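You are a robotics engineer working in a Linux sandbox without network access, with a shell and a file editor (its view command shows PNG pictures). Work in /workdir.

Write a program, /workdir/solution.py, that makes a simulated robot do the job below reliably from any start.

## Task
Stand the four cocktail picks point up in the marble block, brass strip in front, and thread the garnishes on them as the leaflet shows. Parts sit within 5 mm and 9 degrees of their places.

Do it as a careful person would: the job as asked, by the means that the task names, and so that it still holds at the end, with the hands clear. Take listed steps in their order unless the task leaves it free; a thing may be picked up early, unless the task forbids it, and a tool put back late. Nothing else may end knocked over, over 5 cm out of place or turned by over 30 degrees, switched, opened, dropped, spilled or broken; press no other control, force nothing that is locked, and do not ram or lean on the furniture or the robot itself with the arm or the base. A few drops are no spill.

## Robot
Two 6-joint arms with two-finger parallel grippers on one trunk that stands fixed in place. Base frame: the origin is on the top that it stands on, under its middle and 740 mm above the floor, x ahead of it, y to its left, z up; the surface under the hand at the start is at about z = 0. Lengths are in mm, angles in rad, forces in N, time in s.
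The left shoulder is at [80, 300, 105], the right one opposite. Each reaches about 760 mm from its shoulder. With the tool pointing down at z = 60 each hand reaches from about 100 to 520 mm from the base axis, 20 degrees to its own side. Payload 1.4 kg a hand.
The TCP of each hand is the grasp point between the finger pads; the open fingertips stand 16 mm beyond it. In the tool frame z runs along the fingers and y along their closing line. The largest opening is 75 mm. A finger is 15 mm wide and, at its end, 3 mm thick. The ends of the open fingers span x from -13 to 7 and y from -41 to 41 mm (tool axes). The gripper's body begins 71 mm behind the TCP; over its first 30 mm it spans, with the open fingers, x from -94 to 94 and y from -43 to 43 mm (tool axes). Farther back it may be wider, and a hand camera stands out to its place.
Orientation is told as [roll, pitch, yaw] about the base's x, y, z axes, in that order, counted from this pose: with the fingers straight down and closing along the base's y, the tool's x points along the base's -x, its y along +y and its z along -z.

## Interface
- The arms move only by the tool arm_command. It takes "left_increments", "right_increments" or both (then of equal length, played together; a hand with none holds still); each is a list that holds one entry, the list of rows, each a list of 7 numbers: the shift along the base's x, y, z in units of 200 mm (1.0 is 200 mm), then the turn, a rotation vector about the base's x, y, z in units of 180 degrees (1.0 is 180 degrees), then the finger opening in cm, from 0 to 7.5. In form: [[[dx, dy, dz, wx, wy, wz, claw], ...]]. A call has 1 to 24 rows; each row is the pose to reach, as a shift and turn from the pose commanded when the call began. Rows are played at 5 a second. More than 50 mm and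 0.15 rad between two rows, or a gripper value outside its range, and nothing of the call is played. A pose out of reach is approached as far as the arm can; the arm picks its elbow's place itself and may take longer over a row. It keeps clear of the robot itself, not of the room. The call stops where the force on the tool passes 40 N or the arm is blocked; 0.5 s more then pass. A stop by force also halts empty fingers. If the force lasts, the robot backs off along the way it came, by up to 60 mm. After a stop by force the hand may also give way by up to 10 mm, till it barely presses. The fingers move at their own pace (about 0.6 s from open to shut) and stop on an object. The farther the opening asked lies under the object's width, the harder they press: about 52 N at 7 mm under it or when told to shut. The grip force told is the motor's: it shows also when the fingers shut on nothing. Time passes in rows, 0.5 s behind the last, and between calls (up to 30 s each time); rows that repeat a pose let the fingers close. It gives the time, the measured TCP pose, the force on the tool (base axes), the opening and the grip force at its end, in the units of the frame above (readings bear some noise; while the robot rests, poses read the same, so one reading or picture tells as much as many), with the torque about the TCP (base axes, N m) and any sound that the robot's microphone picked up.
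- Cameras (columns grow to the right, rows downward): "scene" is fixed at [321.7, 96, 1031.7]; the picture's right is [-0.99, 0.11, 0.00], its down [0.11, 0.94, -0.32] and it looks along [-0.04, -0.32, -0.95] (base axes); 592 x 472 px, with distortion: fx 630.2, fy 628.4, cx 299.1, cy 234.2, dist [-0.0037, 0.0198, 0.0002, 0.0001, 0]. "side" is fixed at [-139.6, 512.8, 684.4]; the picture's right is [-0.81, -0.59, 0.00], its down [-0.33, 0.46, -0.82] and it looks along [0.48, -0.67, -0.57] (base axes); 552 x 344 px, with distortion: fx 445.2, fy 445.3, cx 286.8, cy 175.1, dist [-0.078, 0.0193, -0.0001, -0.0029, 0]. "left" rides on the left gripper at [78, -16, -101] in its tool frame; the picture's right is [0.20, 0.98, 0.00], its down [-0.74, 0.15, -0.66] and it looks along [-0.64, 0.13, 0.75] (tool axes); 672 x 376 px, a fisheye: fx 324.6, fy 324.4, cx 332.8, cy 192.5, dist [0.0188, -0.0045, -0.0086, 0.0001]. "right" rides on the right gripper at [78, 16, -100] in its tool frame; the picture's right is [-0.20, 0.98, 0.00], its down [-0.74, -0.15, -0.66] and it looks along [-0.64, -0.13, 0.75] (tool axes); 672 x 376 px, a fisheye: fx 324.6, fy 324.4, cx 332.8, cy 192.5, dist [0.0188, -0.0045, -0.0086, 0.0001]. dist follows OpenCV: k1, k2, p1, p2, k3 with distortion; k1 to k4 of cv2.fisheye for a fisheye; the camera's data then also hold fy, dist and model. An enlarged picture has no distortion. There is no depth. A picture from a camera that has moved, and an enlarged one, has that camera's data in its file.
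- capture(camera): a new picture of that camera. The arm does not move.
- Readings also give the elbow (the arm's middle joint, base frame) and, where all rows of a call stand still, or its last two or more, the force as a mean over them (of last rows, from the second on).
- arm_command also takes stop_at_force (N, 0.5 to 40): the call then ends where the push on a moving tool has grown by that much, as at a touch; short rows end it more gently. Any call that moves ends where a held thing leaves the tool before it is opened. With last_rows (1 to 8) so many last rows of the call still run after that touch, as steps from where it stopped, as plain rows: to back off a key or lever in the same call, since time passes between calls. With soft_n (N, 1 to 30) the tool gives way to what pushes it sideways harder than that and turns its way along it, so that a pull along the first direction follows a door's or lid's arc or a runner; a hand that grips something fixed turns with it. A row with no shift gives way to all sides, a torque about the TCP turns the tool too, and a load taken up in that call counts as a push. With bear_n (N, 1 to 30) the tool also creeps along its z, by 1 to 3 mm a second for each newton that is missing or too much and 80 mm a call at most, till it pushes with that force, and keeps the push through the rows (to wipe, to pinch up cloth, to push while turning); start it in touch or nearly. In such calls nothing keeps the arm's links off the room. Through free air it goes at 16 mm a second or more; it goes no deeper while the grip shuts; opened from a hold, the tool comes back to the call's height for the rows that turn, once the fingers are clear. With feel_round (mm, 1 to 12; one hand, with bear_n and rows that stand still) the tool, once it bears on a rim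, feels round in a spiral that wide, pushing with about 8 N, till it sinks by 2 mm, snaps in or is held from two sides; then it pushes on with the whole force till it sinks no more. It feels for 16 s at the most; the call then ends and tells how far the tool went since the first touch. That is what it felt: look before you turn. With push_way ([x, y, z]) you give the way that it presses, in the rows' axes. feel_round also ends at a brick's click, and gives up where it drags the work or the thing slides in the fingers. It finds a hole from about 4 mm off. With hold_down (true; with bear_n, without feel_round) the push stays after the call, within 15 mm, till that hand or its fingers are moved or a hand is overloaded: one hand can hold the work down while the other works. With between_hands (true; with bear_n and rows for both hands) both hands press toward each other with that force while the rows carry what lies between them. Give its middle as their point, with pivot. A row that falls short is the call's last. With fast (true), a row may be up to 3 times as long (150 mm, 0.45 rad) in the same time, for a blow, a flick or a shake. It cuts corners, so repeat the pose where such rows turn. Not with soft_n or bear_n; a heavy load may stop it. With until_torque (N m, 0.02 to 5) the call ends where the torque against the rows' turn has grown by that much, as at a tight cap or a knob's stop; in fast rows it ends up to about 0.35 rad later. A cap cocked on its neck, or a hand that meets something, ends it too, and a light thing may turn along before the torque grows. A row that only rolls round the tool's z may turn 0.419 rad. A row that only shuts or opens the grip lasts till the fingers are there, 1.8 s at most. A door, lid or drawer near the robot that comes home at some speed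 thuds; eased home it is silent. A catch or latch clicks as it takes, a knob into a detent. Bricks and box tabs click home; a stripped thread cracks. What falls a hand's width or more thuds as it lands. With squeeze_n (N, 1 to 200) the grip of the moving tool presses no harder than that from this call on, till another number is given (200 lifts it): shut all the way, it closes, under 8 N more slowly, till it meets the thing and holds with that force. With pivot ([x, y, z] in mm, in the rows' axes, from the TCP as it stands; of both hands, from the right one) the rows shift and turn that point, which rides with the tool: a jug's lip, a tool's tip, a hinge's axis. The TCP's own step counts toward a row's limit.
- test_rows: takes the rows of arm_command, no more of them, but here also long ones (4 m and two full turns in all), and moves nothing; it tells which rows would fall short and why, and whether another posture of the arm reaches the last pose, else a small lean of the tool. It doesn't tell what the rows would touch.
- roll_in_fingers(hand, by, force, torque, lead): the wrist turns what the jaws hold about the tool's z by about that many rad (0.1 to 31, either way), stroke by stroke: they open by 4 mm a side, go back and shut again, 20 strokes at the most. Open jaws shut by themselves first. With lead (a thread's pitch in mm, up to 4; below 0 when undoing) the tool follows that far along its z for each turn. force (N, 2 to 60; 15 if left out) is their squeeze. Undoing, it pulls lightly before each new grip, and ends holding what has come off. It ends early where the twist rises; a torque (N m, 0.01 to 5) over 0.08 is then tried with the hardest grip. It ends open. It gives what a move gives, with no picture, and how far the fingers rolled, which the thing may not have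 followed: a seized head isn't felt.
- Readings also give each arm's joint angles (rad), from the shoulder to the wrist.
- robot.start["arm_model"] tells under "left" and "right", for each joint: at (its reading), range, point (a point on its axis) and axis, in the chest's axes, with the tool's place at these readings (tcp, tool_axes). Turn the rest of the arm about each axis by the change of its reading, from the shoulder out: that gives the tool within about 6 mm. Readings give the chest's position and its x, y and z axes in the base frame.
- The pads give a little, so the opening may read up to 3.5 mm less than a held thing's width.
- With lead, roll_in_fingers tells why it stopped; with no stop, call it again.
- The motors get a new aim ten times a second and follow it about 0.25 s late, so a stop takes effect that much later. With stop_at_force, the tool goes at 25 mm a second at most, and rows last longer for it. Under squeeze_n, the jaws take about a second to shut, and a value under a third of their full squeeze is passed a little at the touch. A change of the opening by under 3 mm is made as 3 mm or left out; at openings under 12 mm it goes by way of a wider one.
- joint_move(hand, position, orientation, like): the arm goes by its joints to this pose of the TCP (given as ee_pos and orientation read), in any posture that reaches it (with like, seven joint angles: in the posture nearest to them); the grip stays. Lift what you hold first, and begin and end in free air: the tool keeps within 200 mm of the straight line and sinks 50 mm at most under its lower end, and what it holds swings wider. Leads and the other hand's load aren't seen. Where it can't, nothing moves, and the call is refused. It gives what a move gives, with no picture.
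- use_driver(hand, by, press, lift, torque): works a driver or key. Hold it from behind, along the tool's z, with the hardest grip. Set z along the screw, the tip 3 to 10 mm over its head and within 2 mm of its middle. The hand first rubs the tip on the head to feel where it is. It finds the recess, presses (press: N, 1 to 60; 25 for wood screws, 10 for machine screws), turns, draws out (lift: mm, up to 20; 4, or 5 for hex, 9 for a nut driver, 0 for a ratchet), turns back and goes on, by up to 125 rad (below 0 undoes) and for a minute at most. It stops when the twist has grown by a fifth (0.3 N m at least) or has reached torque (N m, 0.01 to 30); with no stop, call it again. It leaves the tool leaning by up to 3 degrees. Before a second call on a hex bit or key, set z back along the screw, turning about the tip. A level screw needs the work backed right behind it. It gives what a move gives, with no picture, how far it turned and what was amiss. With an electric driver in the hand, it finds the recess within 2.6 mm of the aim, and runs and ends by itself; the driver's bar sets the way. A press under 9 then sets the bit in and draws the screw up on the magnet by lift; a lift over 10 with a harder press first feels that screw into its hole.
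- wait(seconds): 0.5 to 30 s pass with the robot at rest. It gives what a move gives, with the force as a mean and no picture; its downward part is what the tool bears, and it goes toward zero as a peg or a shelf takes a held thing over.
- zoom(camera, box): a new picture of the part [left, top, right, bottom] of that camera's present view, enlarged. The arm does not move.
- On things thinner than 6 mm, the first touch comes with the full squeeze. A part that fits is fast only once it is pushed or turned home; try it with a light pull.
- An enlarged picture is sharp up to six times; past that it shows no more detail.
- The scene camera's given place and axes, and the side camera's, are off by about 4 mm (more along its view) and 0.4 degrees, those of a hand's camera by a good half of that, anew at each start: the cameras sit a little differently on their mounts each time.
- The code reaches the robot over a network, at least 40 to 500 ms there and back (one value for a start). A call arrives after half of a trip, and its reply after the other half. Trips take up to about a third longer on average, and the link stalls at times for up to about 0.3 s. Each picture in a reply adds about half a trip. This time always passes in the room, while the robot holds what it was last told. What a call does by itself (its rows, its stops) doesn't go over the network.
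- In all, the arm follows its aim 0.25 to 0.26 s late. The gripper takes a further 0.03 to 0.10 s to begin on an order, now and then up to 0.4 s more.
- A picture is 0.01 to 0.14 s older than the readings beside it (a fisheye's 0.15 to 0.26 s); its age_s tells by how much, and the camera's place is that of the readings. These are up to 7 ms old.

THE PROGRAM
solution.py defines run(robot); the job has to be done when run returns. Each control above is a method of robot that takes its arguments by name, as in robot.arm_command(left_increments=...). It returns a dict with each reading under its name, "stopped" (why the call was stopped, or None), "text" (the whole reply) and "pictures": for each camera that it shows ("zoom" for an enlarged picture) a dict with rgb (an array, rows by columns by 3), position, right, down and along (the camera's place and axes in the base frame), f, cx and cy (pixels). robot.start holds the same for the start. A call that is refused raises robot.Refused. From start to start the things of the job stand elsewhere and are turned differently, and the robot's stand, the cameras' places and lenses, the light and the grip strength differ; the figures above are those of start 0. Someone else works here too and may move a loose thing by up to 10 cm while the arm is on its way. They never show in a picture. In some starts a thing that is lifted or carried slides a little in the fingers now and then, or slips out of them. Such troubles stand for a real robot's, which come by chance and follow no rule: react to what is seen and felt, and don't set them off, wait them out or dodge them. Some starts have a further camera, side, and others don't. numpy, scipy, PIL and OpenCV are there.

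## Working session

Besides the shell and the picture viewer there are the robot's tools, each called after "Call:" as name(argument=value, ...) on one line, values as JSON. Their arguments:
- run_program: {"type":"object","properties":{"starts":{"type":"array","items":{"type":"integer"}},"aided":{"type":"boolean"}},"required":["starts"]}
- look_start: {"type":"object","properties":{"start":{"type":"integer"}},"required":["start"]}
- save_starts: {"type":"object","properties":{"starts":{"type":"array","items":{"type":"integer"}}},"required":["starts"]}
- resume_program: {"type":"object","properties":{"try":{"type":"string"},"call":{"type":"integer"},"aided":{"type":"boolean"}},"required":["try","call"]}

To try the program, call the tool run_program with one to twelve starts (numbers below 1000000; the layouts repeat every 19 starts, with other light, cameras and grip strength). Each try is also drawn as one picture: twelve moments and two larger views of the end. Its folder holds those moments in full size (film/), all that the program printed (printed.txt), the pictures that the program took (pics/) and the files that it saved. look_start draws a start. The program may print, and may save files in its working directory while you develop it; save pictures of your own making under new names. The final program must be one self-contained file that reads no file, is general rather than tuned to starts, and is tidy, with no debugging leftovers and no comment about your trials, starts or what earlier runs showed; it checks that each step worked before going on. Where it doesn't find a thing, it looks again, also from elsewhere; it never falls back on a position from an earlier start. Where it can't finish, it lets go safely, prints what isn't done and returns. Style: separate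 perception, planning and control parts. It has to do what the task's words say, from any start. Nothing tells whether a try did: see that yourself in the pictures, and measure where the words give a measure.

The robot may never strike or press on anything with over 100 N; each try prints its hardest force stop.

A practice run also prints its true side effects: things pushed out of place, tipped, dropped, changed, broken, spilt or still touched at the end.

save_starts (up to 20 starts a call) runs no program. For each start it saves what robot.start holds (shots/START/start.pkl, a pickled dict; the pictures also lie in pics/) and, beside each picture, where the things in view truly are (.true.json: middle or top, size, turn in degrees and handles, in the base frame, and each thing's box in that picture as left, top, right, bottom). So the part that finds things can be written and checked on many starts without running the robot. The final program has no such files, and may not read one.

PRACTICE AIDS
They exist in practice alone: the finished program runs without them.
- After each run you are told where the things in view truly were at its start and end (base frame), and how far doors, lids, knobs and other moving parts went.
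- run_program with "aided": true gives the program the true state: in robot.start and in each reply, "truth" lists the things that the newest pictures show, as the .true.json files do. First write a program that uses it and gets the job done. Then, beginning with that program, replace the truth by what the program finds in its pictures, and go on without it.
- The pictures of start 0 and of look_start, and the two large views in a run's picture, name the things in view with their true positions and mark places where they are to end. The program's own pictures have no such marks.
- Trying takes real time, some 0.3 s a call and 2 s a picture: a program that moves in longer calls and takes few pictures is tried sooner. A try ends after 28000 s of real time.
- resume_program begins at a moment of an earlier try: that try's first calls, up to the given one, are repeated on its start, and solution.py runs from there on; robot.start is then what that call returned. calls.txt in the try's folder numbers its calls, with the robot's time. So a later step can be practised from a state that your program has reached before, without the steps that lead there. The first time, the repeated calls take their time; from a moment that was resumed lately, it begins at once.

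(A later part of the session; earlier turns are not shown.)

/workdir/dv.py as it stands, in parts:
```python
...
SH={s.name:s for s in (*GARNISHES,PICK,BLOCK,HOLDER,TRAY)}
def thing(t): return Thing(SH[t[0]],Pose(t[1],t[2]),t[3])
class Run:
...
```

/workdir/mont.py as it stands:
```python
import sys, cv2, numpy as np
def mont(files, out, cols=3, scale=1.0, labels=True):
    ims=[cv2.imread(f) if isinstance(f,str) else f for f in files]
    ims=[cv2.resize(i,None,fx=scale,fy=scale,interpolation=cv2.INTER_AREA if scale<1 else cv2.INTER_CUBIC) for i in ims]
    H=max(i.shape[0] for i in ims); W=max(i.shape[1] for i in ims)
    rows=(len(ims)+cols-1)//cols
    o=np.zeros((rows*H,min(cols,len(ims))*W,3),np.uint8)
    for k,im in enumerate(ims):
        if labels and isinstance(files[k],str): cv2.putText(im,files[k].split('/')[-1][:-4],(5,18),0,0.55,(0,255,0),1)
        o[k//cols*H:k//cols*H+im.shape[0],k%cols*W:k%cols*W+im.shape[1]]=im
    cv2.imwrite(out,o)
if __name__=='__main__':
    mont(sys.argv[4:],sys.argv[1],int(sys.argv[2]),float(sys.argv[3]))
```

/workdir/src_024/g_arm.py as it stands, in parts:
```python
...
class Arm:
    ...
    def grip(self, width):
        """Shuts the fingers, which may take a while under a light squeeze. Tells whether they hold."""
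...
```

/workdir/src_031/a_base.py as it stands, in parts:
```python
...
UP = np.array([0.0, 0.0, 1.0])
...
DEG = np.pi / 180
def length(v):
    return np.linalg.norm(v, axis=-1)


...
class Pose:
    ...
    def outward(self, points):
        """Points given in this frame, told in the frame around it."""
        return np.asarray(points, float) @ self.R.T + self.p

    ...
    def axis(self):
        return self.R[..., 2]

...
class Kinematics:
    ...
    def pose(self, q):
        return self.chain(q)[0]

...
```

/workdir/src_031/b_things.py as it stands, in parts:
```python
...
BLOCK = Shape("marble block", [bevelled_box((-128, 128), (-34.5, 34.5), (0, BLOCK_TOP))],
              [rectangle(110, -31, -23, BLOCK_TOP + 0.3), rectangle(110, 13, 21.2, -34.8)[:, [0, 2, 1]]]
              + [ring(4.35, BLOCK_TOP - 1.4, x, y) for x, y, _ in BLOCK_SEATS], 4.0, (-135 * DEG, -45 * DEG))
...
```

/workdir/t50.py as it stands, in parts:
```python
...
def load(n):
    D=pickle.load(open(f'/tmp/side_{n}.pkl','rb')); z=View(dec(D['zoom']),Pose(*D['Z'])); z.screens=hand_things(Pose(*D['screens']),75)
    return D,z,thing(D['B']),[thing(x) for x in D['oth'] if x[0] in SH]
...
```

View /workdir/runs/031_start183422/film.png

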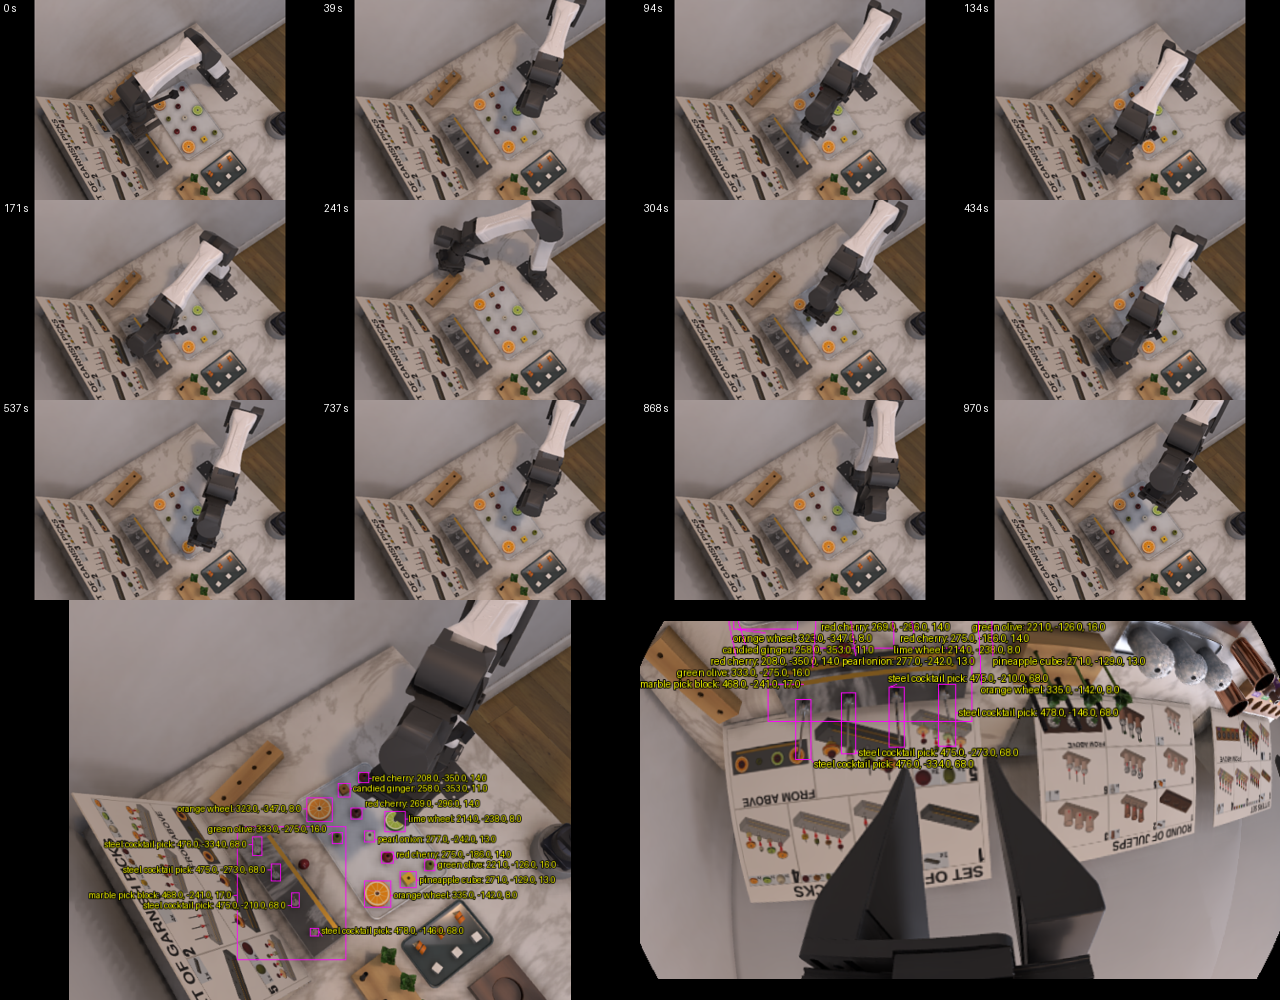

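```bash
cd /workdir && cat > pm.py <<'E'
import sys,glob,cv2
from mont import mont
ims=[]
for a in sys.argv[3:]:
    run,ns=a.split(':')
    for n in ns.split(','):
        f=glob.glob(f'runs/{run}/pics/{int(n):03d}_*.png')[0]; im=cv2.imread(f)[::-1,::-1].copy()
        cv2.putText(im,n,(5,30),0,1,(0,255,0),2); ims.append(im)
mont(ims,'v/a.png',int(sys.argv[1]),float(sys.argv[2]))
E
python3 pm.py 4 0.5 031_start183422:236,294,296,304,305,308,309,312,313,316,330,331
```

```text
(no output)
```

View /workdir/v/a.png

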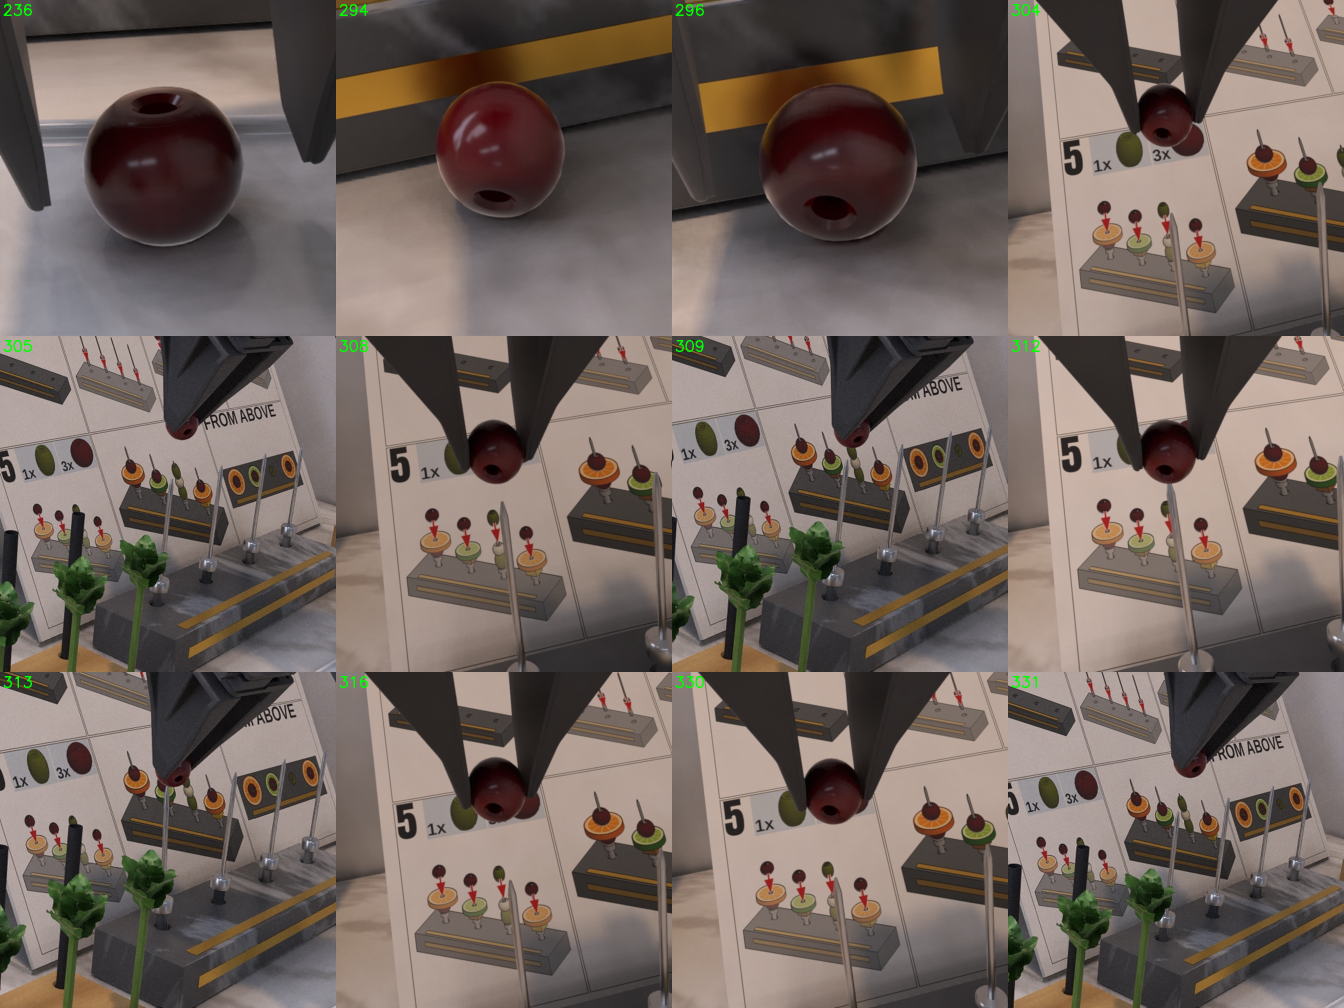

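View /workdir/runs/031_start990210/film.png

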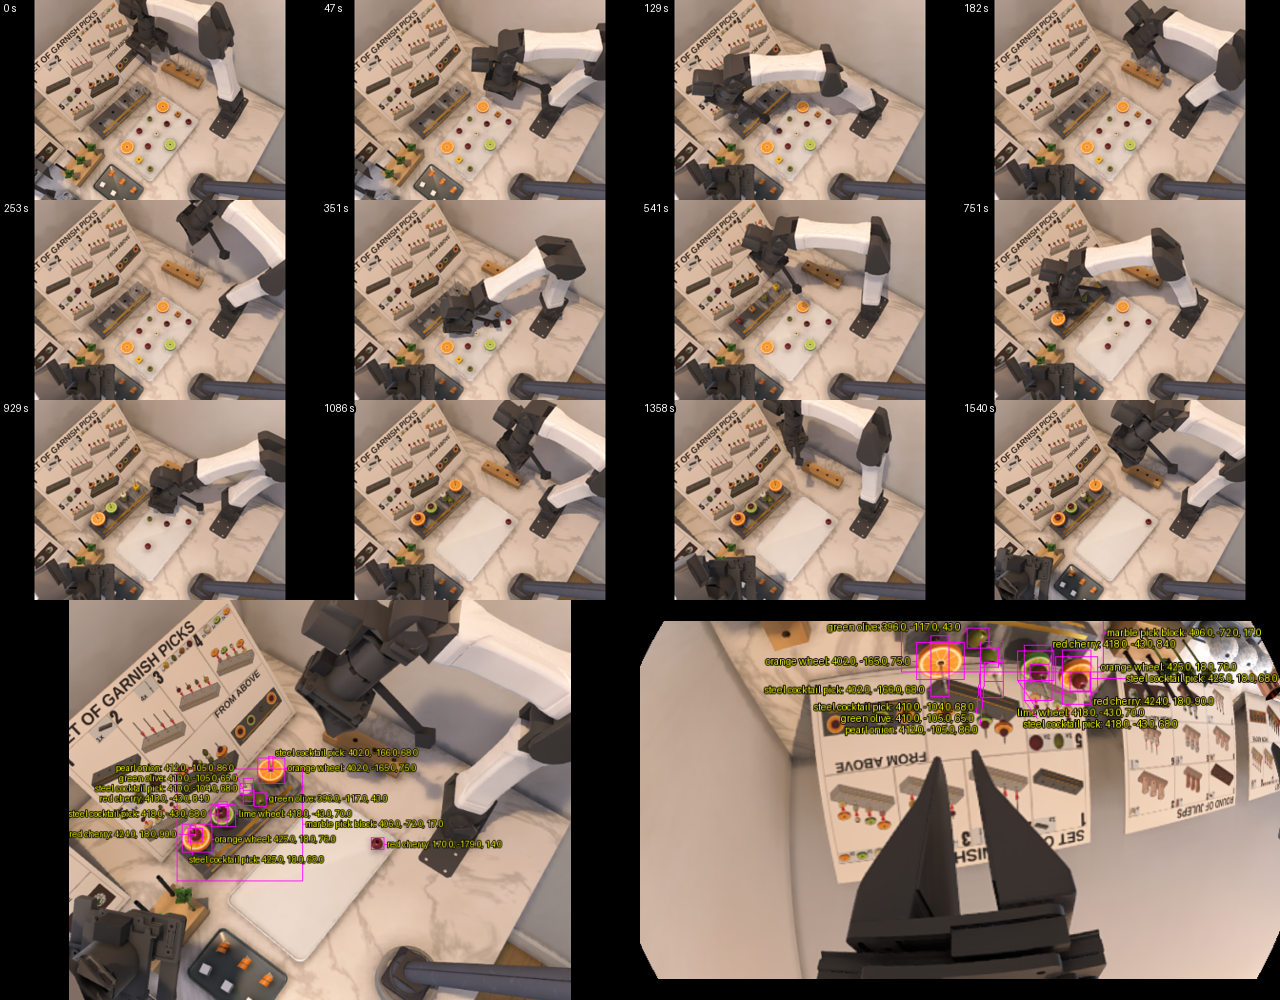

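```bash
cd /workdir && ls -la dev && cat dev/drop.py dev/probe.py; ls runs | sed 's/_start.*//' | uniq -c | tr '\n' ' '; cat t55.py; cat grips.py
```

```text
total 32
drwxr-xr-x  2 agent agent 4096 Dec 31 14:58 .
drwxr-xr-x 16 agent agent 4096 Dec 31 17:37 ..
-rw-r--r--  1 agent agent 1071 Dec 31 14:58 drop.py
-rw-r--r--  1 agent agent 5284 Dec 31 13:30 log.py
-rw-r--r--  1 agent agent  495 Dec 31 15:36 probe.py
-rw-r--r--  1 agent agent  738 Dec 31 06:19 rest.py
-rw-r--r--  1 agent agent  766 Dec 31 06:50 selfc.py
DROP = dict(left=None)
_pr = Arm._play_rows
def _play_rows(self, aims, **options):
    if self.side == 'right' and DROP['left'] is not None and self.claw == 0:
        P = self.kinematics.pose(np.array([self.aim, *aims])).p; way = np.cumsum(length(np.diff(P, axis=0)))
        if way[-1] > DROP['left']:
            k = int(np.searchsorted(way, DROP['left'])); DROP['left'] = None
            if k > 20: _pr(self, aims[:k - 10]); aims = aims[k - 10:]; k = 10
            start, poses = self.kinematics.pose(self.aim), self.kinematics.pose(np.array(aims[:k + 2]))
            claw = np.where(np.arange(len(poses.p)) >= k, max(self.opening + 8, 16) / 10, 0)
            rows = np.c_[(poses.p - start.p) / 200, turn_between(start.R, poses.R) / np.pi, claw]
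            self._read(self.robot.arm_command(right_increments=[rows.tolist()])); self.aim = np.array(aims[:k + 2][-1])
            self.claw = claw[-1] * 10; note('== DROPPED at', self.tool.p)
            return False
        DROP['left'] -= way[-1]
    return _pr(self, aims, **options)
Arm._play_rows = _play_rows
_put = Job.put; PLAN = {}
def put(self, seat, shape):
    if not PLAN:
        PLAN['rng'] = np.random.default_rng(int(self.arm.robot.start['pictures']['scene']['rgb'].sum())); PLAN['at'] = list(PLAN['rng'].choice(np.arange(1, 13), 3, replace=False))
    n = len(self.scene.missing())
    if n in PLAN['at']:
        PLAN['at'].remove(n); DROP['left'] = PLAN['rng'].uniform(90, 115 + length((self.scene.goal(seat).p - self.arm.tool.p)[:2]) + 35)
    return _put(self, seat, shape)
Job.put = put
      1 002       1 003       1 004       2 005       1 006       3 007       2 008       1 009       2 010       2 011       1 012       1 013       6 014       2 015       2 016       3 017       2 018       6 019      10 020       7 021       5 022       5 023       2 024      10 025      10 026      10 027       5 028       6 029      10 030      10 031 # slides: change of held pose between as-gripped and checks
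import re,sys,glob
import numpy as np
for d in sorted(sum((glob.glob(f'runs/{a}*/notes.txt') for a in sys.argv[1:]),[])):
    out=[]
    for part in open(d).read().split('== TAKE')[1:]:
        tilt=float(re.search(r'tilt (-?\d+)',part)[1]); S=[l for l in part.split('\n') if 'SEAT' in l]
        if S:
            h=[float(x) for x in re.search(r'held \[([^\]]*)',S[0])[1].split()]; out.append(f'{part[1:3]}{h[0]:.0f},{h[2]:.0f},{float(S[0].split()[-1])+tilt:.0f}')
    print(d[14:18],*out)
import pickle,sys,glob
for d in sorted(sum((glob.glob(f'runs/{a}*/log.pkl') for a in sys.argv[1:]),[])):
    L=pickle.load(open(d,'rb'))['log']; print(d[5:18]); cur=None; name='';n=-1
    for nm,k,r in L:
        n+=nm!='measure'
        if nm=='measure' and cur is None: name=r['after'][0]
        if nm!='arm_command' or 'right_increments' not in k: continue
        if k['right_increments'][0][-1][6]==0:
            if cur is None: cur=[];n0=n
            cur.append((r['right_opening'],r['right_grasp_force']))
        elif cur:
            o=[c[0] for c in cur]; f=[c[1] for c in cur]
            if name!='pick' and (max(o)-min(o)>.7 or max(f)>7): print('  ',n0,name[:4],' '.join(f'{a}/{b}' if i==0 or a!=o[i-1] else f'{b}' for i,(a,b) in enumerate(cur[:22])))
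            cur=None
```

```bash
cd /workdir && cat > t68.py <<'E'
import pickle,sys,glob
for d in sorted(glob.glob('runs/02[05679]*/log.pkl')+glob.glob('runs/030*/log.pkl')+glob.glob('runs/019*/log.pkl')):
    try: L=pickle.load(open(d,'rb'))['log']
    except Exception: continue
    cur=None; name='';n=-1
    for nm,k,r in L:
        n+=nm!='measure'
        if nm=='measure' and cur is None: name=r['after'][0]
        if nm!='arm_command' or 'right_increments' not in k: continue
        if k['right_increments'][0][-1][6]==0:
            if cur is None: cur=[];n0=n
            cur.append((r['right_opening'],r['right_grasp_force'],r['stopped'],round(r['right_ee_pos'][2]),r['clock']))
        elif cur:
            o=[c[0] for c in cur]
            if max(o)-min(o)>.7 or any(c[2] for c in cur): print(d[5:18],n0,name[:4],' '.join(f'{a}/{b}'+(f'[{s[:45]} z{z} t{t-cur[0][4]:.1f}]' if s else '') for i,(a,b,s,z,t) in enumerate(cur[:9])))
            cur=None
E
python3 t68.py | cut -c1-250; grep -v -e "arm_command$" -e "zoom$" -e "capture$" runs/031_start990210/calls.txt runs/031_start455755/calls.txt runs/031_start183422/calls.txt| head
```

```text
019_start606/ 321 lime 38.6/5.2 37.6/5.7
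020_start1007 321 lime 40.3/1.5 40.3/0.7 40.3/1.0 40.3/0.9 40.3/0.8 40.3/1.4 40.3/1.0 40.0/0.3 35.9/5.4
020_start1008 273 oran 48.6/0.7 48.6/0.0 48.6/1.1 48.6/0.3 48.6/0.5 48.6/0.7 48.6/0.5 46.9/8.2
020_start1020 371 oran 43.7/2.8 41.8/5.2 42.5/3.0 42.5/2.8 42.5/2.7 42.5/3.2 42.5/3.0 42.5/2.4 42.5/2.5
025_start1016 382 cher 22.7/0.3 21.1/5.7 21.1/4.6 21.1/5.6 21.1/5.1 21.1/5.5 21.1/5.0 21.1/4.7 21.1/4.7
025_start1105 261 oran 48.6/0.5 48.6/0.8 48.6/0.4 48.6/0.5 48.6/0.5 48.6/0.9 48.6/0.4 43.7/13.4 42.9/4.9
025_start1105 372 oran 46.0/0.6 46.0/0.8 46.0/0.9 46.0/0.5 46.0/1.0 46.0/0.8 46.0/0.8 46.0/0.3 46.0/0.5
025_start1106 117 pick 2.2/30.9 2.2/31.3 2.2/30.9 2.2/31.7 2.2/31.1 2.2/30.9 2.2/31.0 2.2/31.4 2.2/30.9
026_start1109 215 cher 20.8/3.3 19.2/16.4 20.0/5.1 20.0/4.6 20.0/5.2 20.0/5.2 20.0/5.4 20.0/4.9 20.0/4.7
027_start1119 272 pine 20.2/1.4 19.2/5.6 19.2/5.1 19.2/4.6 19.2/5.6 19.2/5.0 19.2/5.1 19.2/5.0 19.2/5.4
027_start1121 304 lime 40.2/2.4 40.2/2.5 30.2/0.1[stopped in row 11 (right hand): the held thin z169 t5.0]
029_start1122 518 oran 46.2/4.4 46.2/3.6 25.1/0.1[stopped in row 7 (right hand): the held thing z140 t4.1] 13.0/0.0
```

```bash
cd /workdir && cat > t69.py <<'E'
from dv import *
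import glob
tot=0
for d in sorted(sum((glob.glob(f'runs/{a}*') for a in ('025','026','027','029','030')),[])):
    r=Run(d[5:]); out=[]; force=0
    for nm,k,o in r.log:
        if nm=='arm_command': force=o['right_grasp_force']
        if nm!='measure' or k['by']!='observe' or o['support']<0.45: continue
        n=k['views'][0]
        if r.D['views'][n].get('side')!='right': continue
        b,a=thing(k['before']),thing(o['after'])
        if b.shape is BLOCK or b.pose.p[2]<14: continue
        m=b.shape.height/2*UP; dv_=a.pose.outward(m)-b.pose.outward(m); ang=np.arccos(min(1,a.pose.axis@b.pose.axis))/DEG
        if length(dv_)>1.8 or ang>5: out.append(f'{n} {b.shape.name[:4]} d{dv_.round(1)} {ang:.0f}deg F{force}')
    if out: print(d[5:],' | '.join(out))
E
python3 t69.py | sed 's/  */ /g' | cut -c1-330
```

```text
025_start1006 188 cher d[ 2. 0.5 -0.4] 1deg F2.5 | 391 cher d[ 2.6 0.6 -0.9] 1deg F3.6 | 421 cher d[ 1.7 0.2 -0.8] 1deg F2.6 | 427 cher d[ 1.7 -0.3 -0.6] 0deg F2.7
025_start1016 386 cher d[ 1.9 0.6 -1.7] 1deg F5.6
025_start1101 263 pine d[1.9 0.2 0.1] 0deg F4.8 | 391 cher d[ 2.1 0.8 -1. ] 1deg F4.4 | 419 cher d[ 1.8 0.5 -0.3] 0deg F3.4
025_start1102 482 cher d[ 1.5 0.6 -1. ] 1deg F3.2
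025_start1103 170 cher d[ 1.9 0.5 -0.3] 1deg F1.9
025_start1104 241 pine d[ 1.1 0.5 -2.2] 2deg F1.5
025_start1105 240 pine d[2. 0.3 0.5] 0deg F4.8 | 273 oran d[ 6.1 -0.6 -2.5] 32deg F13.4
025_start1106 275 pick d[ 1.3 -0.4 -1.3] 2deg F32.0 | 289 pick d[ 1.3 -0.3 -1.3] 2deg F31.7
026_start1014 173 cher d[ 1.9 0.1 -1. ] 1deg F3.9 | 387 cher d[ 2.3 0.5 -0.7] 1deg F5.3
026_start1108 168 cher d[ 1.8 0.6 -0.2] 1deg F4.5
026_start1109 219 cher d[ 2.4 0.8 -1.6] 1deg F4.6 | 471 cher d[ 2. 0.7 -0.8] 1deg F5.3 | 555 cher d[ 1.8 -0.1 -0.5] 2deg F3.0
026_start1110 211 cher d[ 1.6 0.6 -0.6] 1deg F2.4 | 434 cher d[ 2. 0.7 -0.8] 1deg F3.4 | 530 cher d[ 2. 0.2 -0.6] 1deg F4.0
026_start1111 423 cher d[ 1.7 0.7 -0.6] 1deg F4.3
026_start1112 56 pick d[-1.7 0.9 -3.8] 3deg F29.4 | 217 cand d[ 0.1 0.7 -2.1] 4deg F4.7 | 266 pine d[ 2.1 0.6 -0.2] 0deg F4.8 | 436 cher d[ 0.5 0.8 -1.6] 2deg F3.9
027_start1115 191 cher d[ 2.1 0.5 -0.4] 1deg F4.4 | 424 cher d[ 2.2 0.5 -0.8] 1deg F3.5 | 516 cher d[ 2.4 -0.1 -0.3] 2deg F3.7
027_start1117 412 oran d[0.9 1. 1.4] 1deg F1.4
027_start1118 183 cher d[ 1.7 0.5 -1.2] 1deg F1.9 | 441 cher d[ 1.6 0.4 -0.8] 2deg F4.9
027_start1120 268 cher d[ 2.1 0.8 -0.6] 1deg F2.5 | 502 cher d[1.9 0.7 0.1] 1deg F5.2 | 543 cher d[ 1.8 -0.4 -0.7] 0deg F2.1
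027_start1121 91 pick d[-3.2 1.1 -5.3] 2deg F27.1
027_start1122 179 cher d[ 1.8 0.7 -0.3] 1deg F5.0 | 440 cher d[1.4 0.6 1.2] 1deg F3.9
027_start1123 322 pine d[2.2 0.7 0. ] 0deg F6.0
029_start1114 586 oran d[1.4 1. 1. ] 1deg F5.2
029_start1115 204 cher d[ 1.7 0.4 -0.6] 1deg F2.7
029_start1116 259 cher d[ 2.6 0.7 -0.6] 4deg F4.1
029_start1118 229 cher d[ 1.8 0.5 -0.6] 2deg F1.5 | 429 pine d[ 1.1 0.4 -1.9] 1deg F4.6
029_start1119 496 oran d[0.4 0.3 0.4] 7deg F1.7
029_start1122 123 pick d[-0.6 0.9 -1.5] 1deg F30.0 | 379 oliv d[ 1.7 0.6 -0.4] 1deg F4.6 | 382 oliv d[ 2.6 -0.3 -1. ] 6deg F4.2 | 438 oran d[-1.7 0.7 1.4] 1deg F5.6 | 577 oran d[1.5 0.9 0.8] 1deg F3.2 | 604 cher d[ 1.8 0.7 -0. ] 1deg F5.9
030_start1125 264 pine d[ 1.1 0.3 -2.4] 2deg F6.1
030_start1126 56 pick d[-3.1 1.3 -4.7] 4deg F30.1 | 365 oran d[-0.8 1. -3.3] 5deg F0.4 | 481 cher d[ 3.1 -0.1 -0.9] 2deg F4.8
030_start1127 185 cher d[ 1.7 0.6 -0.6] 1deg F2.4 | 431 cher d[ 2. 1. -0.7] 1deg F5.1 | 524 cher d[ 2.2 0. -0.7] 1deg F5.3
030_start1128 186 cher d[ 3.1 0.8 -0.9] 1deg F5.1 | 408 cher d[ 2.5 0.7 -1. ] 1deg F4.1
030_start1129 320 pine d[2.3 0.4 0. ] 0deg F5.8 | 475 cher d[ 1.7 0.6 -0.1] 1deg F6.1 | 508 cher d[ 1.9 0.4 -0.1] 0deg F5.4 | 563 cher d[ 2.1 0.2 -0.2] 1deg F4.1
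030_start1130 367 oran d[0.8 0.7 1.7] 1deg F1.4 | 718 cher d[ 1.6 0.7 -0.8] 1deg F3.1
030_start1131 292 pine d[ 1.7 0.6 -1.2] 0deg F4.0
```

```bash
cd /workdir && for r in 021 022 023 024; do d=$(ls -d runs/${r}_* | head -1); echo "=== $r"; awk '/print\(.calls., CALLS/{f=1;next} f' $d/solution.py | cut -c1-220; for d in $(ls -d runs/${r}_* | head -3); do echo "-- $d"; head -c 1100 $d/printed.txt; done; done
```

```text
=== 021
-- runs/021_start1003
calls 696 real 2200 cpu 46 setbacks []
-- runs/021_start1007
calls 696 real 2532 cpu 46 setbacks []
-- runs/021_start1008
calls 701 real 2431 cpu 46 setbacks []
=== 022
-- runs/022_start1003
calls 562 real 1064 cpu 43 setbacks ['46 STOPPED stopped in row 2 (right hand): the held thing lef', '48 STOPPED stopped in row 2 (right hand): the held thing lef', '50 STOPPED stopped in row 2 (right hand): the held thing lef', '56 STOPPED stopped in row 2 (right hand): the held thing lef', '58 STOPPED stopped in row 2 (right hand): the held thing lef', '64 STOPPED stopped in row 2 (right hand): the held thing lef', '66 STOPPED stopped in row 2 (right hand): the held thing lef', '70 STOPPED stopped in row 2 (right hand): the held thing lef']
-- runs/022_start1007
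calls 521 real 1011 cpu 42 setbacks ['49 STOPPED stopped in row 2 (right hand): the held thing lef', '51 STOPPED stopped in row 2 (right hand): the held thing lef', '55 STOPPED stopped in row 2 (right hand): the held thing lef', '57 STOPPED stopped in row 2 (right hand): the held thing lef', '59 STOPPED stopped in row 2 (right hand): the held thing lef', '61 STOPPED stopped in row 2 (right hand): the held thing lef', '63 STOPPED stopped in row 2 (right hand): the held thing lef', '65 STOPPED stopped in row 2 (right hand): the held thing lef']
-- runs/022_start101
calls 532 real 698 cpu 42 setbacks ['46 STOPPED stopped in row 2 (right hand): the held thing lef', '50 STOPPED stopped in row 2 (right hand): the held thing lef', '52 STOPPED stopped in row 2 (right hand): the held thing lef', '60 STOPPED stopped in row 2 (right hand): the held thing lef', '159 STOPPED stopped in row 2 (right hand): the held thing le', '161 STOPPED stopped in row 2 (right hand): the held thing le', '163 STOPPED stopped in row 2 (right hand): the held thing le', '165 STOPPED stopped in row 2 (right hand): the held thing le']
=== 023
-- runs/023_start1003
calls 224 real 569 cpu 40 setbacks []
-- runs/023_start1008
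calls 383 real 780 cpu 38 setbacks []
-- runs/023_start101
calls 218 real 513 cpu 39 setbacks []
=== 024
-- runs/024_start1003
calls 132 real 143 cpu 0 setbacks []
-- runs/024_start1020
calls 132 real 142 cpu 0 setbacks []
```

```bash
cd /workdir && for r in 021 022 023 024; do d=$(ls -d runs/${r}_* | head -1); echo "=== $r"; awk '/^def run\(robot\)/&&!g{g=1;c=0} g{c++} /^import pickle, time/{exit} g&&c>5' $d/solution.py | grep -v '^$' | cut -c1-200; grep -vE "^[0-9]+  " $d/notes.txt | grep -v -e STOPPED -e TEXT -e "==" | head -14 | cut -c1-170; done
```

```text
=== 021
        print(f"Not done: the {shape.name} at seat {seat + 1}")
def run(robot):
    job = Job(robot); job.post_lookout = lambda: None
    job.survey()
    arm = job.arm; out = []
    S = [('s1pure', 1, 0), ('s2pure', 2, 0), ('s3pure', 3, 0), ('s1move', 1, 1), ('s2move', 2, 1)]
    k0 = int(robot.start['pictures']['scene']['rgb'].sum()); rng = np.random.default_rng(k0)
    def cmd(dz, claw, n, **k):
        r = robot.arm_command(right_increments=[[[0, 0, dz / 200, 0, 0, 0, claw / 10]] * n], **k); arm._read(r)
        return r['right_opening'], r['right_grasp_force'], r['clock']
    for i, shape in enumerate((ORANGE, LIME, ORANGE, CHERRY, CHERRY, OLIVE, OLIVE, ONION)):
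        name, sq, move = S[(k0 + i) % 5]
        def grip(w):
            k = dict(squeeze_n=sq) if move else {}
            o0 = cmd(0, w + 11, 2, squeeze_n=sq)
            for rep in range(36 if i < 3 else 18):
                a = cmd(0.6 * move, 0, 5, **k); b = cmd(-0.6 * move, 0, 5, **k)
                out.append((shape.name + str(i), name, w, o0, a, b))
                o0 = cmd(0, w + rng.uniform(7, 11), 2)
            raise Setback('p')
        arm.grip = grip
        try: job.fetch(1, shape)
        except Setback: NOTE.pop()
    pickle.dump(out, open('grip.pkl', 'wb'))
    job.rise()
Scene.goal = lambda self, seat: self.block.pose @ Pose(BLOCK_SEATS[seat] + 44 * UP)
=== 022
        print(f"Not done: the {shape.name} at seat {seat + 1}")
def run(robot):
    job = Job(robot); job.post_lookout = lambda: None
    job.survey()
    arm = job.arm; out = []
    S = [('P200', 0.8, 2.4, 200), ('P6', 0.8, 2.4, 6), ('S0.8', 0.8, 99, 1), ('P200b', 1.4, 1.8, 200)]
    k0 = int(robot.start['pictures']['scene']['rgb'].sum())
    def cmd(claws, **k):
        r = robot.arm_command(right_increments=[[[0, 0, 0, 0, 0, 0, max(c, 0) / 10] for c in claws]], **k); arm._read(r)
        return r['right_opening'], r['right_grasp_force'], r['clock']
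    for i, shape in enumerate((ORANGE, LIME, ORANGE, CHERRY, OLIVE, ONION, PINEAPPLE)):
        name, pre, under, sq = S[(k0 + i) % 4]
        if i > 2: pre, under = pre + 0.5, under - 0.5
        def grip(w):
            arm.squeeze = 200; arm.fingers(w + 6)
            for rep in range(50 if i < 3 else 15):
                o0 = cmd([w + 6, w + pre], squeeze_n=200)
                a = cmd([w - under] * 2, squeeze_n=sq)
                out.append((shape.name + str(i), name, w, o0, a, a))
            cmd([w + 8])
            raise Setback('p')
        arm.grip = grip
        try: job.fetch(1, shape)
        except Setback: NOTE.pop()
    pickle.dump(out, open('grip.pkl', 'wb'))
    job.rise()
Scene.goal = lambda self, seat: self.block.pose @ Pose(BLOCK_SEATS[seat] + 44 * UP)
=== 023
        print(f"Not done: the {shape.name} at seat {seat + 1}")
def run(robot):
    job = Job(robot); job.post_lookout = lambda: None
    job.survey()
    arm = job.arm; out = []
    S = [('N200', 0.7, 200), ('N4', 3.7, 200), ('N1', 0.7, 1)]
    def cmd(claws, dy=0, **k):
        d = dy * arm.tool.R[:, 1] / 200
        r = robot.arm_command(right_increments=[[[*d, 0, 0, 0, max(c, 0) / 10] for c in claws]], **k); arm._read(r)
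        return r['right_opening'], r['right_grasp_force'], r['clock']
    for i, shape in enumerate((ORANGE, LIME, ORANGE)):
        def grip(w):
            arm.squeeze = 200; arm.fingers(w + 10); base = None
            for rep in range(90):
                name, pre, sq = S[rep % 3]
                o0 = cmd([w + pre], squeeze_n=sq)
                a = cmd([0] * 5, squeeze_n=1)
                out.append((shape.name + str(i), name, w, o0, a, a))
                cmd([w + 11], squeeze_n=200)
                if w - a[0] - a[1] / 1.4 > 2.9: break
            arm.aim = arm.aim if not any(l[2].get('stopped') for l in LOG[-270:]) else arm.motors
            raise Setback('p')
        arm.grip = grip
        try: job.fetch(1, shape)
        except Setback: NOTE.pop()
    pickle.dump(out, open('grip.pkl', 'wb'))
    job.rise()
Scene.goal = lambda self, seat: self.block.pose @ Pose(BLOCK_SEATS[seat] + 44 * UP)
=== 024
        print(f"Not done: the {shape.name} at seat {seat + 1}")
def run(robot):
    import time
    job = Job(robot); arm = job.arm; out = []; sgn = [1]
    def cmd(claws, move=0.0, **k):
        sgn[0] *= -1
        r = robot.arm_command(right_increments=[[[0, 0, sgn[0] * move / 200, 0, 0, 0, max(c, 0) / 10] for c in claws]], **k)
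        return r['right_opening'], r['right_grasp_force'], r['clock']
    def wait(s):
        r = robot.wait(seconds=s); return r['right_opening'], r['right_grasp_force'], r['clock']
    for rep in range(24):
        mode = rep % 4
        seq = [cmd([60, 60], squeeze_n=1)]
        for i in range(4):
            seq.append(cmd([0], [0.6, 2.0, 2.0, 2.0][mode], squeeze_n=1))
            if mode == 2: time.sleep(1.0)
            if mode == 3 and i < 2: seq.append(wait(0.5))
        out.append((mode, seq))
    pickle.dump(out, open('grip.pkl', 'wb'))
```

```bash
cd /workdir && cat > t70.py <<'E'
import pickle,glob,collections,sys
import numpy as np
for a in sys.argv[1:]:
  for f in sorted(glob.glob(f'runs/{a}*/grip.pkl')):
    G=collections.defaultdict(list)
    for nm,name,w,o0,x,y in pickle.load(open(f,'rb')): G[nm,name].append((o0[0]-w,w-x[0],x[1]))
    for (nm,name),v in G.items():
        v=np.array(v)
        # print the first and each jump
        idx=[0,1]+[i for i in range(2,len(v)) if v[i,1]>v[:i,1].max()+0.6 or v[i,2]>v[:i,2].max()+2]+[len(v)-1]
        print(f[5:8],f[14:18],nm[:4],name,' '.join(f'{i}:{v[i,1]:.1f}/{v[i,2]:.0f}' for i in idx if i<len(v)))
E
python3 t70.py 022 | sort -k4,4 -k3,3; python3 t70.py 021 | grep -E "oliv|cher|pear" | sort -k4,4 -k3,3; grep -A8 "TAKE olive" runs/026_start1107/notes.txt | grep fingers
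```

```text
022 1007 cher P200 0:1.9/2 1:1.6/2 2:2.9/8 14:1.9/0
022 1020 cher P200 0:1.6/4 1:2.3/8 14:2.3/8
022 101/ lime P200 0:2.2/3 1:2.2/3 49:2.0/0
022 1003 oliv P200 0:1.5/4 1:1.3/3 3:2.6/9 14:2.3/9
022 1003 oran P200 0:3.7/5 1:2.2/3 27:4.5/8 49:2.2/2
022 606/ oran P200 0:2.2/2 1:3.0/3 49:3.0/4
022 101/ pear P200 0:1.0/7 1:0.7/6 14:0.7/6
022 606/ pine P200 0:0.8/8 1:0.8/8 2:1.0/12 14:1.1/12
022 1003 cher P200b 0:1.1/0 1:1.1/1 14:0.9/0
022 606/ lime P200b 0:1.7/2 1:2.6/4 49:1.7/0
022 101/ oliv P200b 0:2.6/8 1:1.3/1 14:1.0/0
022 1007 oran P200b 0:1.6/0 1:1.6/0 21:2.2/0 49:1.6/0
022 101/ oran P200b 0:1.9/1 1:1.6/2 2:3.2/4 49:1.6/0
022 1020 oran P200b 0:1.5/0 1:1.5/0 16:2.3/2 49:1.5/0
022 606/ pear P200b 0:1.5/12 1:2.0/46 8:2.0/50 14:1.5/11
022 1007 pine P200b 0:3.6/34 1:1.5/0 14:1.3/0
022 1020 pine P200b 0:0.8/6 1:0.8/6 14:0.4/6
022 606/ cher P6 0:2.1/3 1:2.4/4 14:2.9/7
022 1003 lime P6 0:2.7/2 1:2.5/2 9:4.0/5 49:2.2/0
022 1007 oliv P6 0:1.5/3 1:1.8/5 2:2.3/9 14:1.8/4
022 1020 oliv P6 0:2.6/9 1:1.9/4 14:2.2/5
022 1007 oran P6 0:2.2/2 1:4.2/8 49:2.7/3
022 101/ oran P6 0:2.7/1 1:2.7/1 10:4.2/4 49:3.2/0
022 1020 oran P6 0:2.6/2 1:2.3/3 3:3.8/5 5:4.9/6 49:2.3/0
022 1003 pear P6 0:2.0/2 1:2.3/4 14:1.2/0
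022 101/ pine P6 0:1.0/10 1:1.5/0 4:2.6/1 14:2.6/0
022 101/ cher S0.8 0:4.5/17 1:4.0/5 14:4.5/5
022 1007 lime S0.8 0:2.2/3 1:2.5/4 18:5.3/4 49:2.7/0
022 1020 lime S0.8 0:2.4/3 1:2.8/4 29:5.4/4 49:5.4/3
022 606/ oliv S0.8 0:3.7/4 1:2.7/2 6:4.2/12 14:4.0/6
022 1003 oran S0.8 0:2.9/2 1:50.0/45 49:50.0/0
022 606/ oran S0.8 0:1.7/2 1:3.0/4 49:2.0/2
022 1007 pear S0.8 0:1.5/2 1:2.0/5 14:2.0/4
022 1020 pear S0.8 0:0.6/6 1:0.6/6 14:0.6/6
022 1003 pine S0.8 0:1.0/5 1:1.0/6 4:1.8/4 14:1.0/6
021 1007 cher s1move 0:1.9/1 1:2.9/5 17:1.9/1
021 1020 cher s1move 0:1.6/4 1:2.0/5 17:2.0/5
021 1023 cher s1move 0:1.9/4 1:1.6/2 17:2.9/6 17:2.9/6
021 1003 oliv s1move 0:2.3/5 1:1.8/3 2:3.1/5 5:3.9/6 6:4.7/6 17:3.6/1
021 1008 oliv s1move 0:1.5/6 1:0.8/3 17:1.5/5
021 101/ oliv s1move 0:3.9/6 1:3.9/6 17:3.9/4
021 606/ oliv s1move 0:1.1/3 1:1.3/4 2:2.1/5 17:3.5/5
021 1003 cher s1pure 0:2.4/5 1:1.9/3 17:1.1/0
021 1007 oliv s1pure 0:1.3/1 1:1.0/1 17:2.8/4
021 1020 oliv s1pure 0:3.0/6 1:2.6/3 5:4.1/5 17:3.4/3
021 1023 oliv s1pure 0:2.1/6 1:2.1/5 17:2.7/6
021 1008 pear s1pure 0:0.4/2 1:0.4/1 2:0.7/5 17:0.4/2
021 101/ pear s1pure 0:0.7/3 1:0.7/6 17:0.7/6
021 606/ pear s1pure 0:0.5/1 1:1.0/5 17:0.7/2
021 1007 cher s2move 0:1.9/6 1:0.6/2 17:1.1/2
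021 1020 cher s2move 0:2.0/6 1:1.2/4 9:3.8/6 11:4.6/7 17:4.9/6
021 1023 cher s2move 0:1.6/5 1:2.5/6 17:1.3/1
021 1008 oliv s2move 0:1.8/2 1:1.5/2 2:2.5/6 17:1.8/1
021 101/ oliv s2move 0:1.5/1 1:2.1/3 5:2.6/6 11:3.9/7 17:5.2/7
021 606/ oliv s2move 0:2.6/4 1:3.0/5 17:3.7/5
021 1003 pear s2move 0:1.5/5 1:1.5/5 17:1.5/2
021 1003 cher s2pure 0:1.9/2 1:3.5/7 17:3.2/2
021 1008 cher s2pure 0:1.7/4 1:2.4/6 17:2.8/6
021 101/ cher s2pure 0:2.2/7 1:2.2/6 15:4.5/6 17:4.2/4
021 606/ cher s2pure 0:1.7/3 1:1.4/2 4:3.7/6 17:3.8/5
021 1007 oliv s2pure 0:2.3/3 1:2.1/2 2:3.1/5 17:4.1/6
021 1020 oliv s2pure 0:4.1/6 1:4.1/6 17:4.8/2
021 1023 oliv s2pure 0:3.0/6 1:3.4/6 17:3.4/5
021 1008 cher s3pure 0:1.7/6 1:1.0/4 17:3.1/7
021 101/ cher s3pure 0:1.9/7 1:4.2/5 17:4.5/4
021 606/ cher s3pure 0:1.1/4 1:0.6/2 2:2.2/6 17:1.3/2
021 1003 oliv s3pure 0:1.0/2 1:3.9/6 17:5.2/7
021 1007 pear s3pure 0:1.8/6 1:1.5/6 17:1.8/6
021 1020 pear s3pure 0:0.6/7 1:0.6/6 17:0.3/2
021 1023 pear s3pure 0:1.5/7 1:1.2/2 17:1.5/6
224  fingers (0,) {} -> 15.5 5.4
473  fingers (0,) {} -> 17.0 4.8
```

```bash
cd /workdir && cat > t71.py <<'E'
from dv import *
import glob
rows=[]
for d in sorted(glob.glob('runs/027*/log.pkl')+glob.glob('runs/030*/log.pkl')+glob.glob('runs/029*/log.pkl')):
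    L=pickle.load(open(d,'rb'))['log']; prev=None; name=''
    for nm,k,r in L:
        if nm=='measure': name=r['after'][0]
        if nm!='arm_command' or 'right_increments' not in k: continue
        c=k['right_increments'][0][-1][6]*10
        if c==0 and prev and prev[0]>0 and name!='pick': rows.append((d[14:18],name[:4],prev[1]-prev[0],SH[name].width-r['right_opening'],r['right_grasp_force'],prev[1]-r['right_opening']))
        prev=(c,r['right_opening'])
e=np.array([r[2] for r in rows]); print(np.histogram(e,np.arange(-1.05,3.1,0.2)))
for nm in ('cher','oliv','oran','lime'):
    print(nm,' '.join(f'{r[2]:.1f}>{r[5]:.1f}/{r[4]:.0f}' for r in sorted(rows,key=lambda r:r[2]) if r[1]==nm))
E
python3 t71.py
```

```text
(array([ 0,  0, 23, 41, 63, 58, 56, 50, 10,  0,  0,  0,  0,  0,  0,  0,  0,  0,  0,  0]), array([-1.05, -0.85, -0.65, -0.45, -0.25, -0.05,  0.15,  0.35,  0.55,  0.75,  0.95,  1.15,  1.35,  1.55,  1.75,  1.95,  2.15,  2.35,  2.55,  2.75,  2.95]))
cher -0.6>12.9/0 -0.6>14.4/7 -0.6>14.6/1 -0.5>14.2/4 -0.5>14.5/3 -0.5>15.1/5 -0.5>14.8/1 -0.5>15.1/5 -0.4>15.4/4 -0.4>14.8/5 -0.4>15.2/4 -0.4>14.8/5 -0.4>15.0/3 -0.4>15.0/1 -0.4>14.8/5 -0.4>15.5/5 -0.4>14.7/6 -0.4>14.4/4 -0.3>15.5/2 -0.3>14.8/6 -0.3>14.4/4 -0.3>15.4/3 -0.3>14.8/5 -0.3>15.5/2 -0.3>16.3/6 -0.2>15.2/5 -0.2>14.8/1 -0.2>15.0/5 -0.2>15.1/4 -0.2>15.3/5 -0.1>14.2/3 -0.1>14.6/3 -0.1>15.5/6 -0.1>14.8/5 -0.1>15.3/6 -0.1>17.0/5 -0.1>15.2/5 -0.1>14.3/3 -0.1>15.0/6 -0.1>15.4/4 -0.1>15.1/5 -0.1>16.9/5 0.0>14.4/1 0.0>15.3/3 0.0>14.4/2 0.0>15.3/3 0.0>15.3/4 0.0>14.3/4 0.0>15.4/3 0.1>18.4/6 0.1>15.3/4 0.1>15.6/2 0.1>15.4/3 0.1>14.8/1 0.2>16.7/6 0.2>15.2/4 0.2>14.5/3 0.2>15.8/2 0.2>15.6/3 0.2>16.8/5 0.2>15.3/3 0.2>15.2/4 0.2>15.2/4 0.2>15.6/4 0.2>17.1/6 0.2>14.8/5 0.2>15.2/5 0.2>14.9/2 0.2>15.8/2 0.2>15.2/4 0.2>15.2/6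 0.2>15.2/4 0.2>15.2/5 0.2>15.4/3 0.2>15.8/1 0.3>14.6/2 0.3>14.6/1 0.3>15.1/5 0.3>15.4/4 0.3>15.1/5 0.3>14.7/2 0.4>15.6/2 0.4>14.6/1 0.4>15.8/1 0.4>15.5/4 0.4>15.4/3 0.4>14.7/2 0.5>15.2/4 0.5>15.2/5 0.5>15.4/5 0.5>14.8/1 0.5>17.1/5 0.6>15.6/2 0.6>15.4/4 0.6>15.6/4 0.6>15.2/4 0.6>15.6/3
oliv -0.5>14.8/6 -0.5>15.1/3 -0.5>14.5/5 -0.5>15.2/5 -0.5>15.3/3 -0.5>14.0/5 -0.5>14.3/4 -0.5>15.2/4 -0.5>14.6/3 -0.4>15.4/3 -0.4>15.0/4 -0.4>14.5/2 -0.4>14.5/6 -0.3>14.5/1 -0.2>15.4/4 -0.2>15.2/4 -0.2>15.4/4 -0.2>15.4/5 -0.1>14.8/1 -0.1>14.8/1 -0.1>15.6/2 0.0>14.4/2 0.0>15.5/1 0.0>15.6/2 0.1>14.6/1 0.1>15.2/3 0.1>15.6/2 0.1>15.0/5 0.2>15.4/3 0.2>15.4/3 0.3>15.3/4 0.3>15.7/1 0.3>14.8/2 0.3>15.5/2 0.4>15.2/5 0.4>14.4/2 0.4>15.9/2 0.4>15.2/4 0.4>15.8/1 0.4>15.4/4 0.4>15.1/4 0.4>15.8/1 0.5>15.4/4 0.5>15.4/3 0.5>15.6/2 0.5>15.4/4 0.6>14.9/0 0.6>15.5/4 0.6>15.5/4 0.6>14.8/2
oran -0.5>12.4/2 -0.5>12.7/1 -0.4>12.3/4 -0.4>12.6/1 -0.3>12.6/2 -0.3>12.5/3 -0.3>11.7/2 -0.3>12.5/3 -0.3>12.2/3 -0.3>12.6/3 -0.2>12.3/3 -0.2>12.4/2 -0.2>11.7/2 -0.2>12.4/3 -0.2>12.4/3 -0.2>12.4/3 -0.2>12.6/2 -0.2>12.6/2 -0.2>12.3/3 -0.2>11.7/2 -0.1>12.8/1 -0.1>12.5/2 -0.1>12.6/2 -0.1>12.6/2 -0.1>12.6/2 0.0>12.5/3 0.0>12.5/4 0.0>11.8/1 0.0>12.5/2 0.0>12.5/2 0.0>12.5/2 0.1>11.9/1 0.1>11.9/1 0.1>12.5/2 0.1>12.7/3 0.1>14.9/6 0.1>14.3/4 0.1>14.3/3 0.1>12.6/2 0.1>12.9/1 0.1>11.8/1 0.1>12.5/2 0.1>12.9/1 0.2>12.6/2 0.3>11.9/1 0.3>13.0/3 0.3>13.0/2 0.3>15.9/6 0.4>12.5/2 0.4>12.8/1 0.5>11.8/0
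lime -0.5>15.2/4 -0.2>15.5/3 -0.2>15.4/2 0.0>15.4/3 0.0>15.4/3 0.2>15.4/2 0.2>15.4/2 0.2>15.7/2 0.2>15.4/2 0.2>15.4/3 0.3>15.5/2 0.3>15.5/3 0.3>14.7/2 0.4>15.5/2 0.4>15.6/2 0.4>15.7/2 0.4>14.6/1 0.4>15.7/3 0.4>15.8/2 0.4>15.5/3 0.5>15.9/2 0.5>15.6/2 0.5>14.8/0 0.5>17.0/4 0.5>15.6/3 0.5>15.4/2
```

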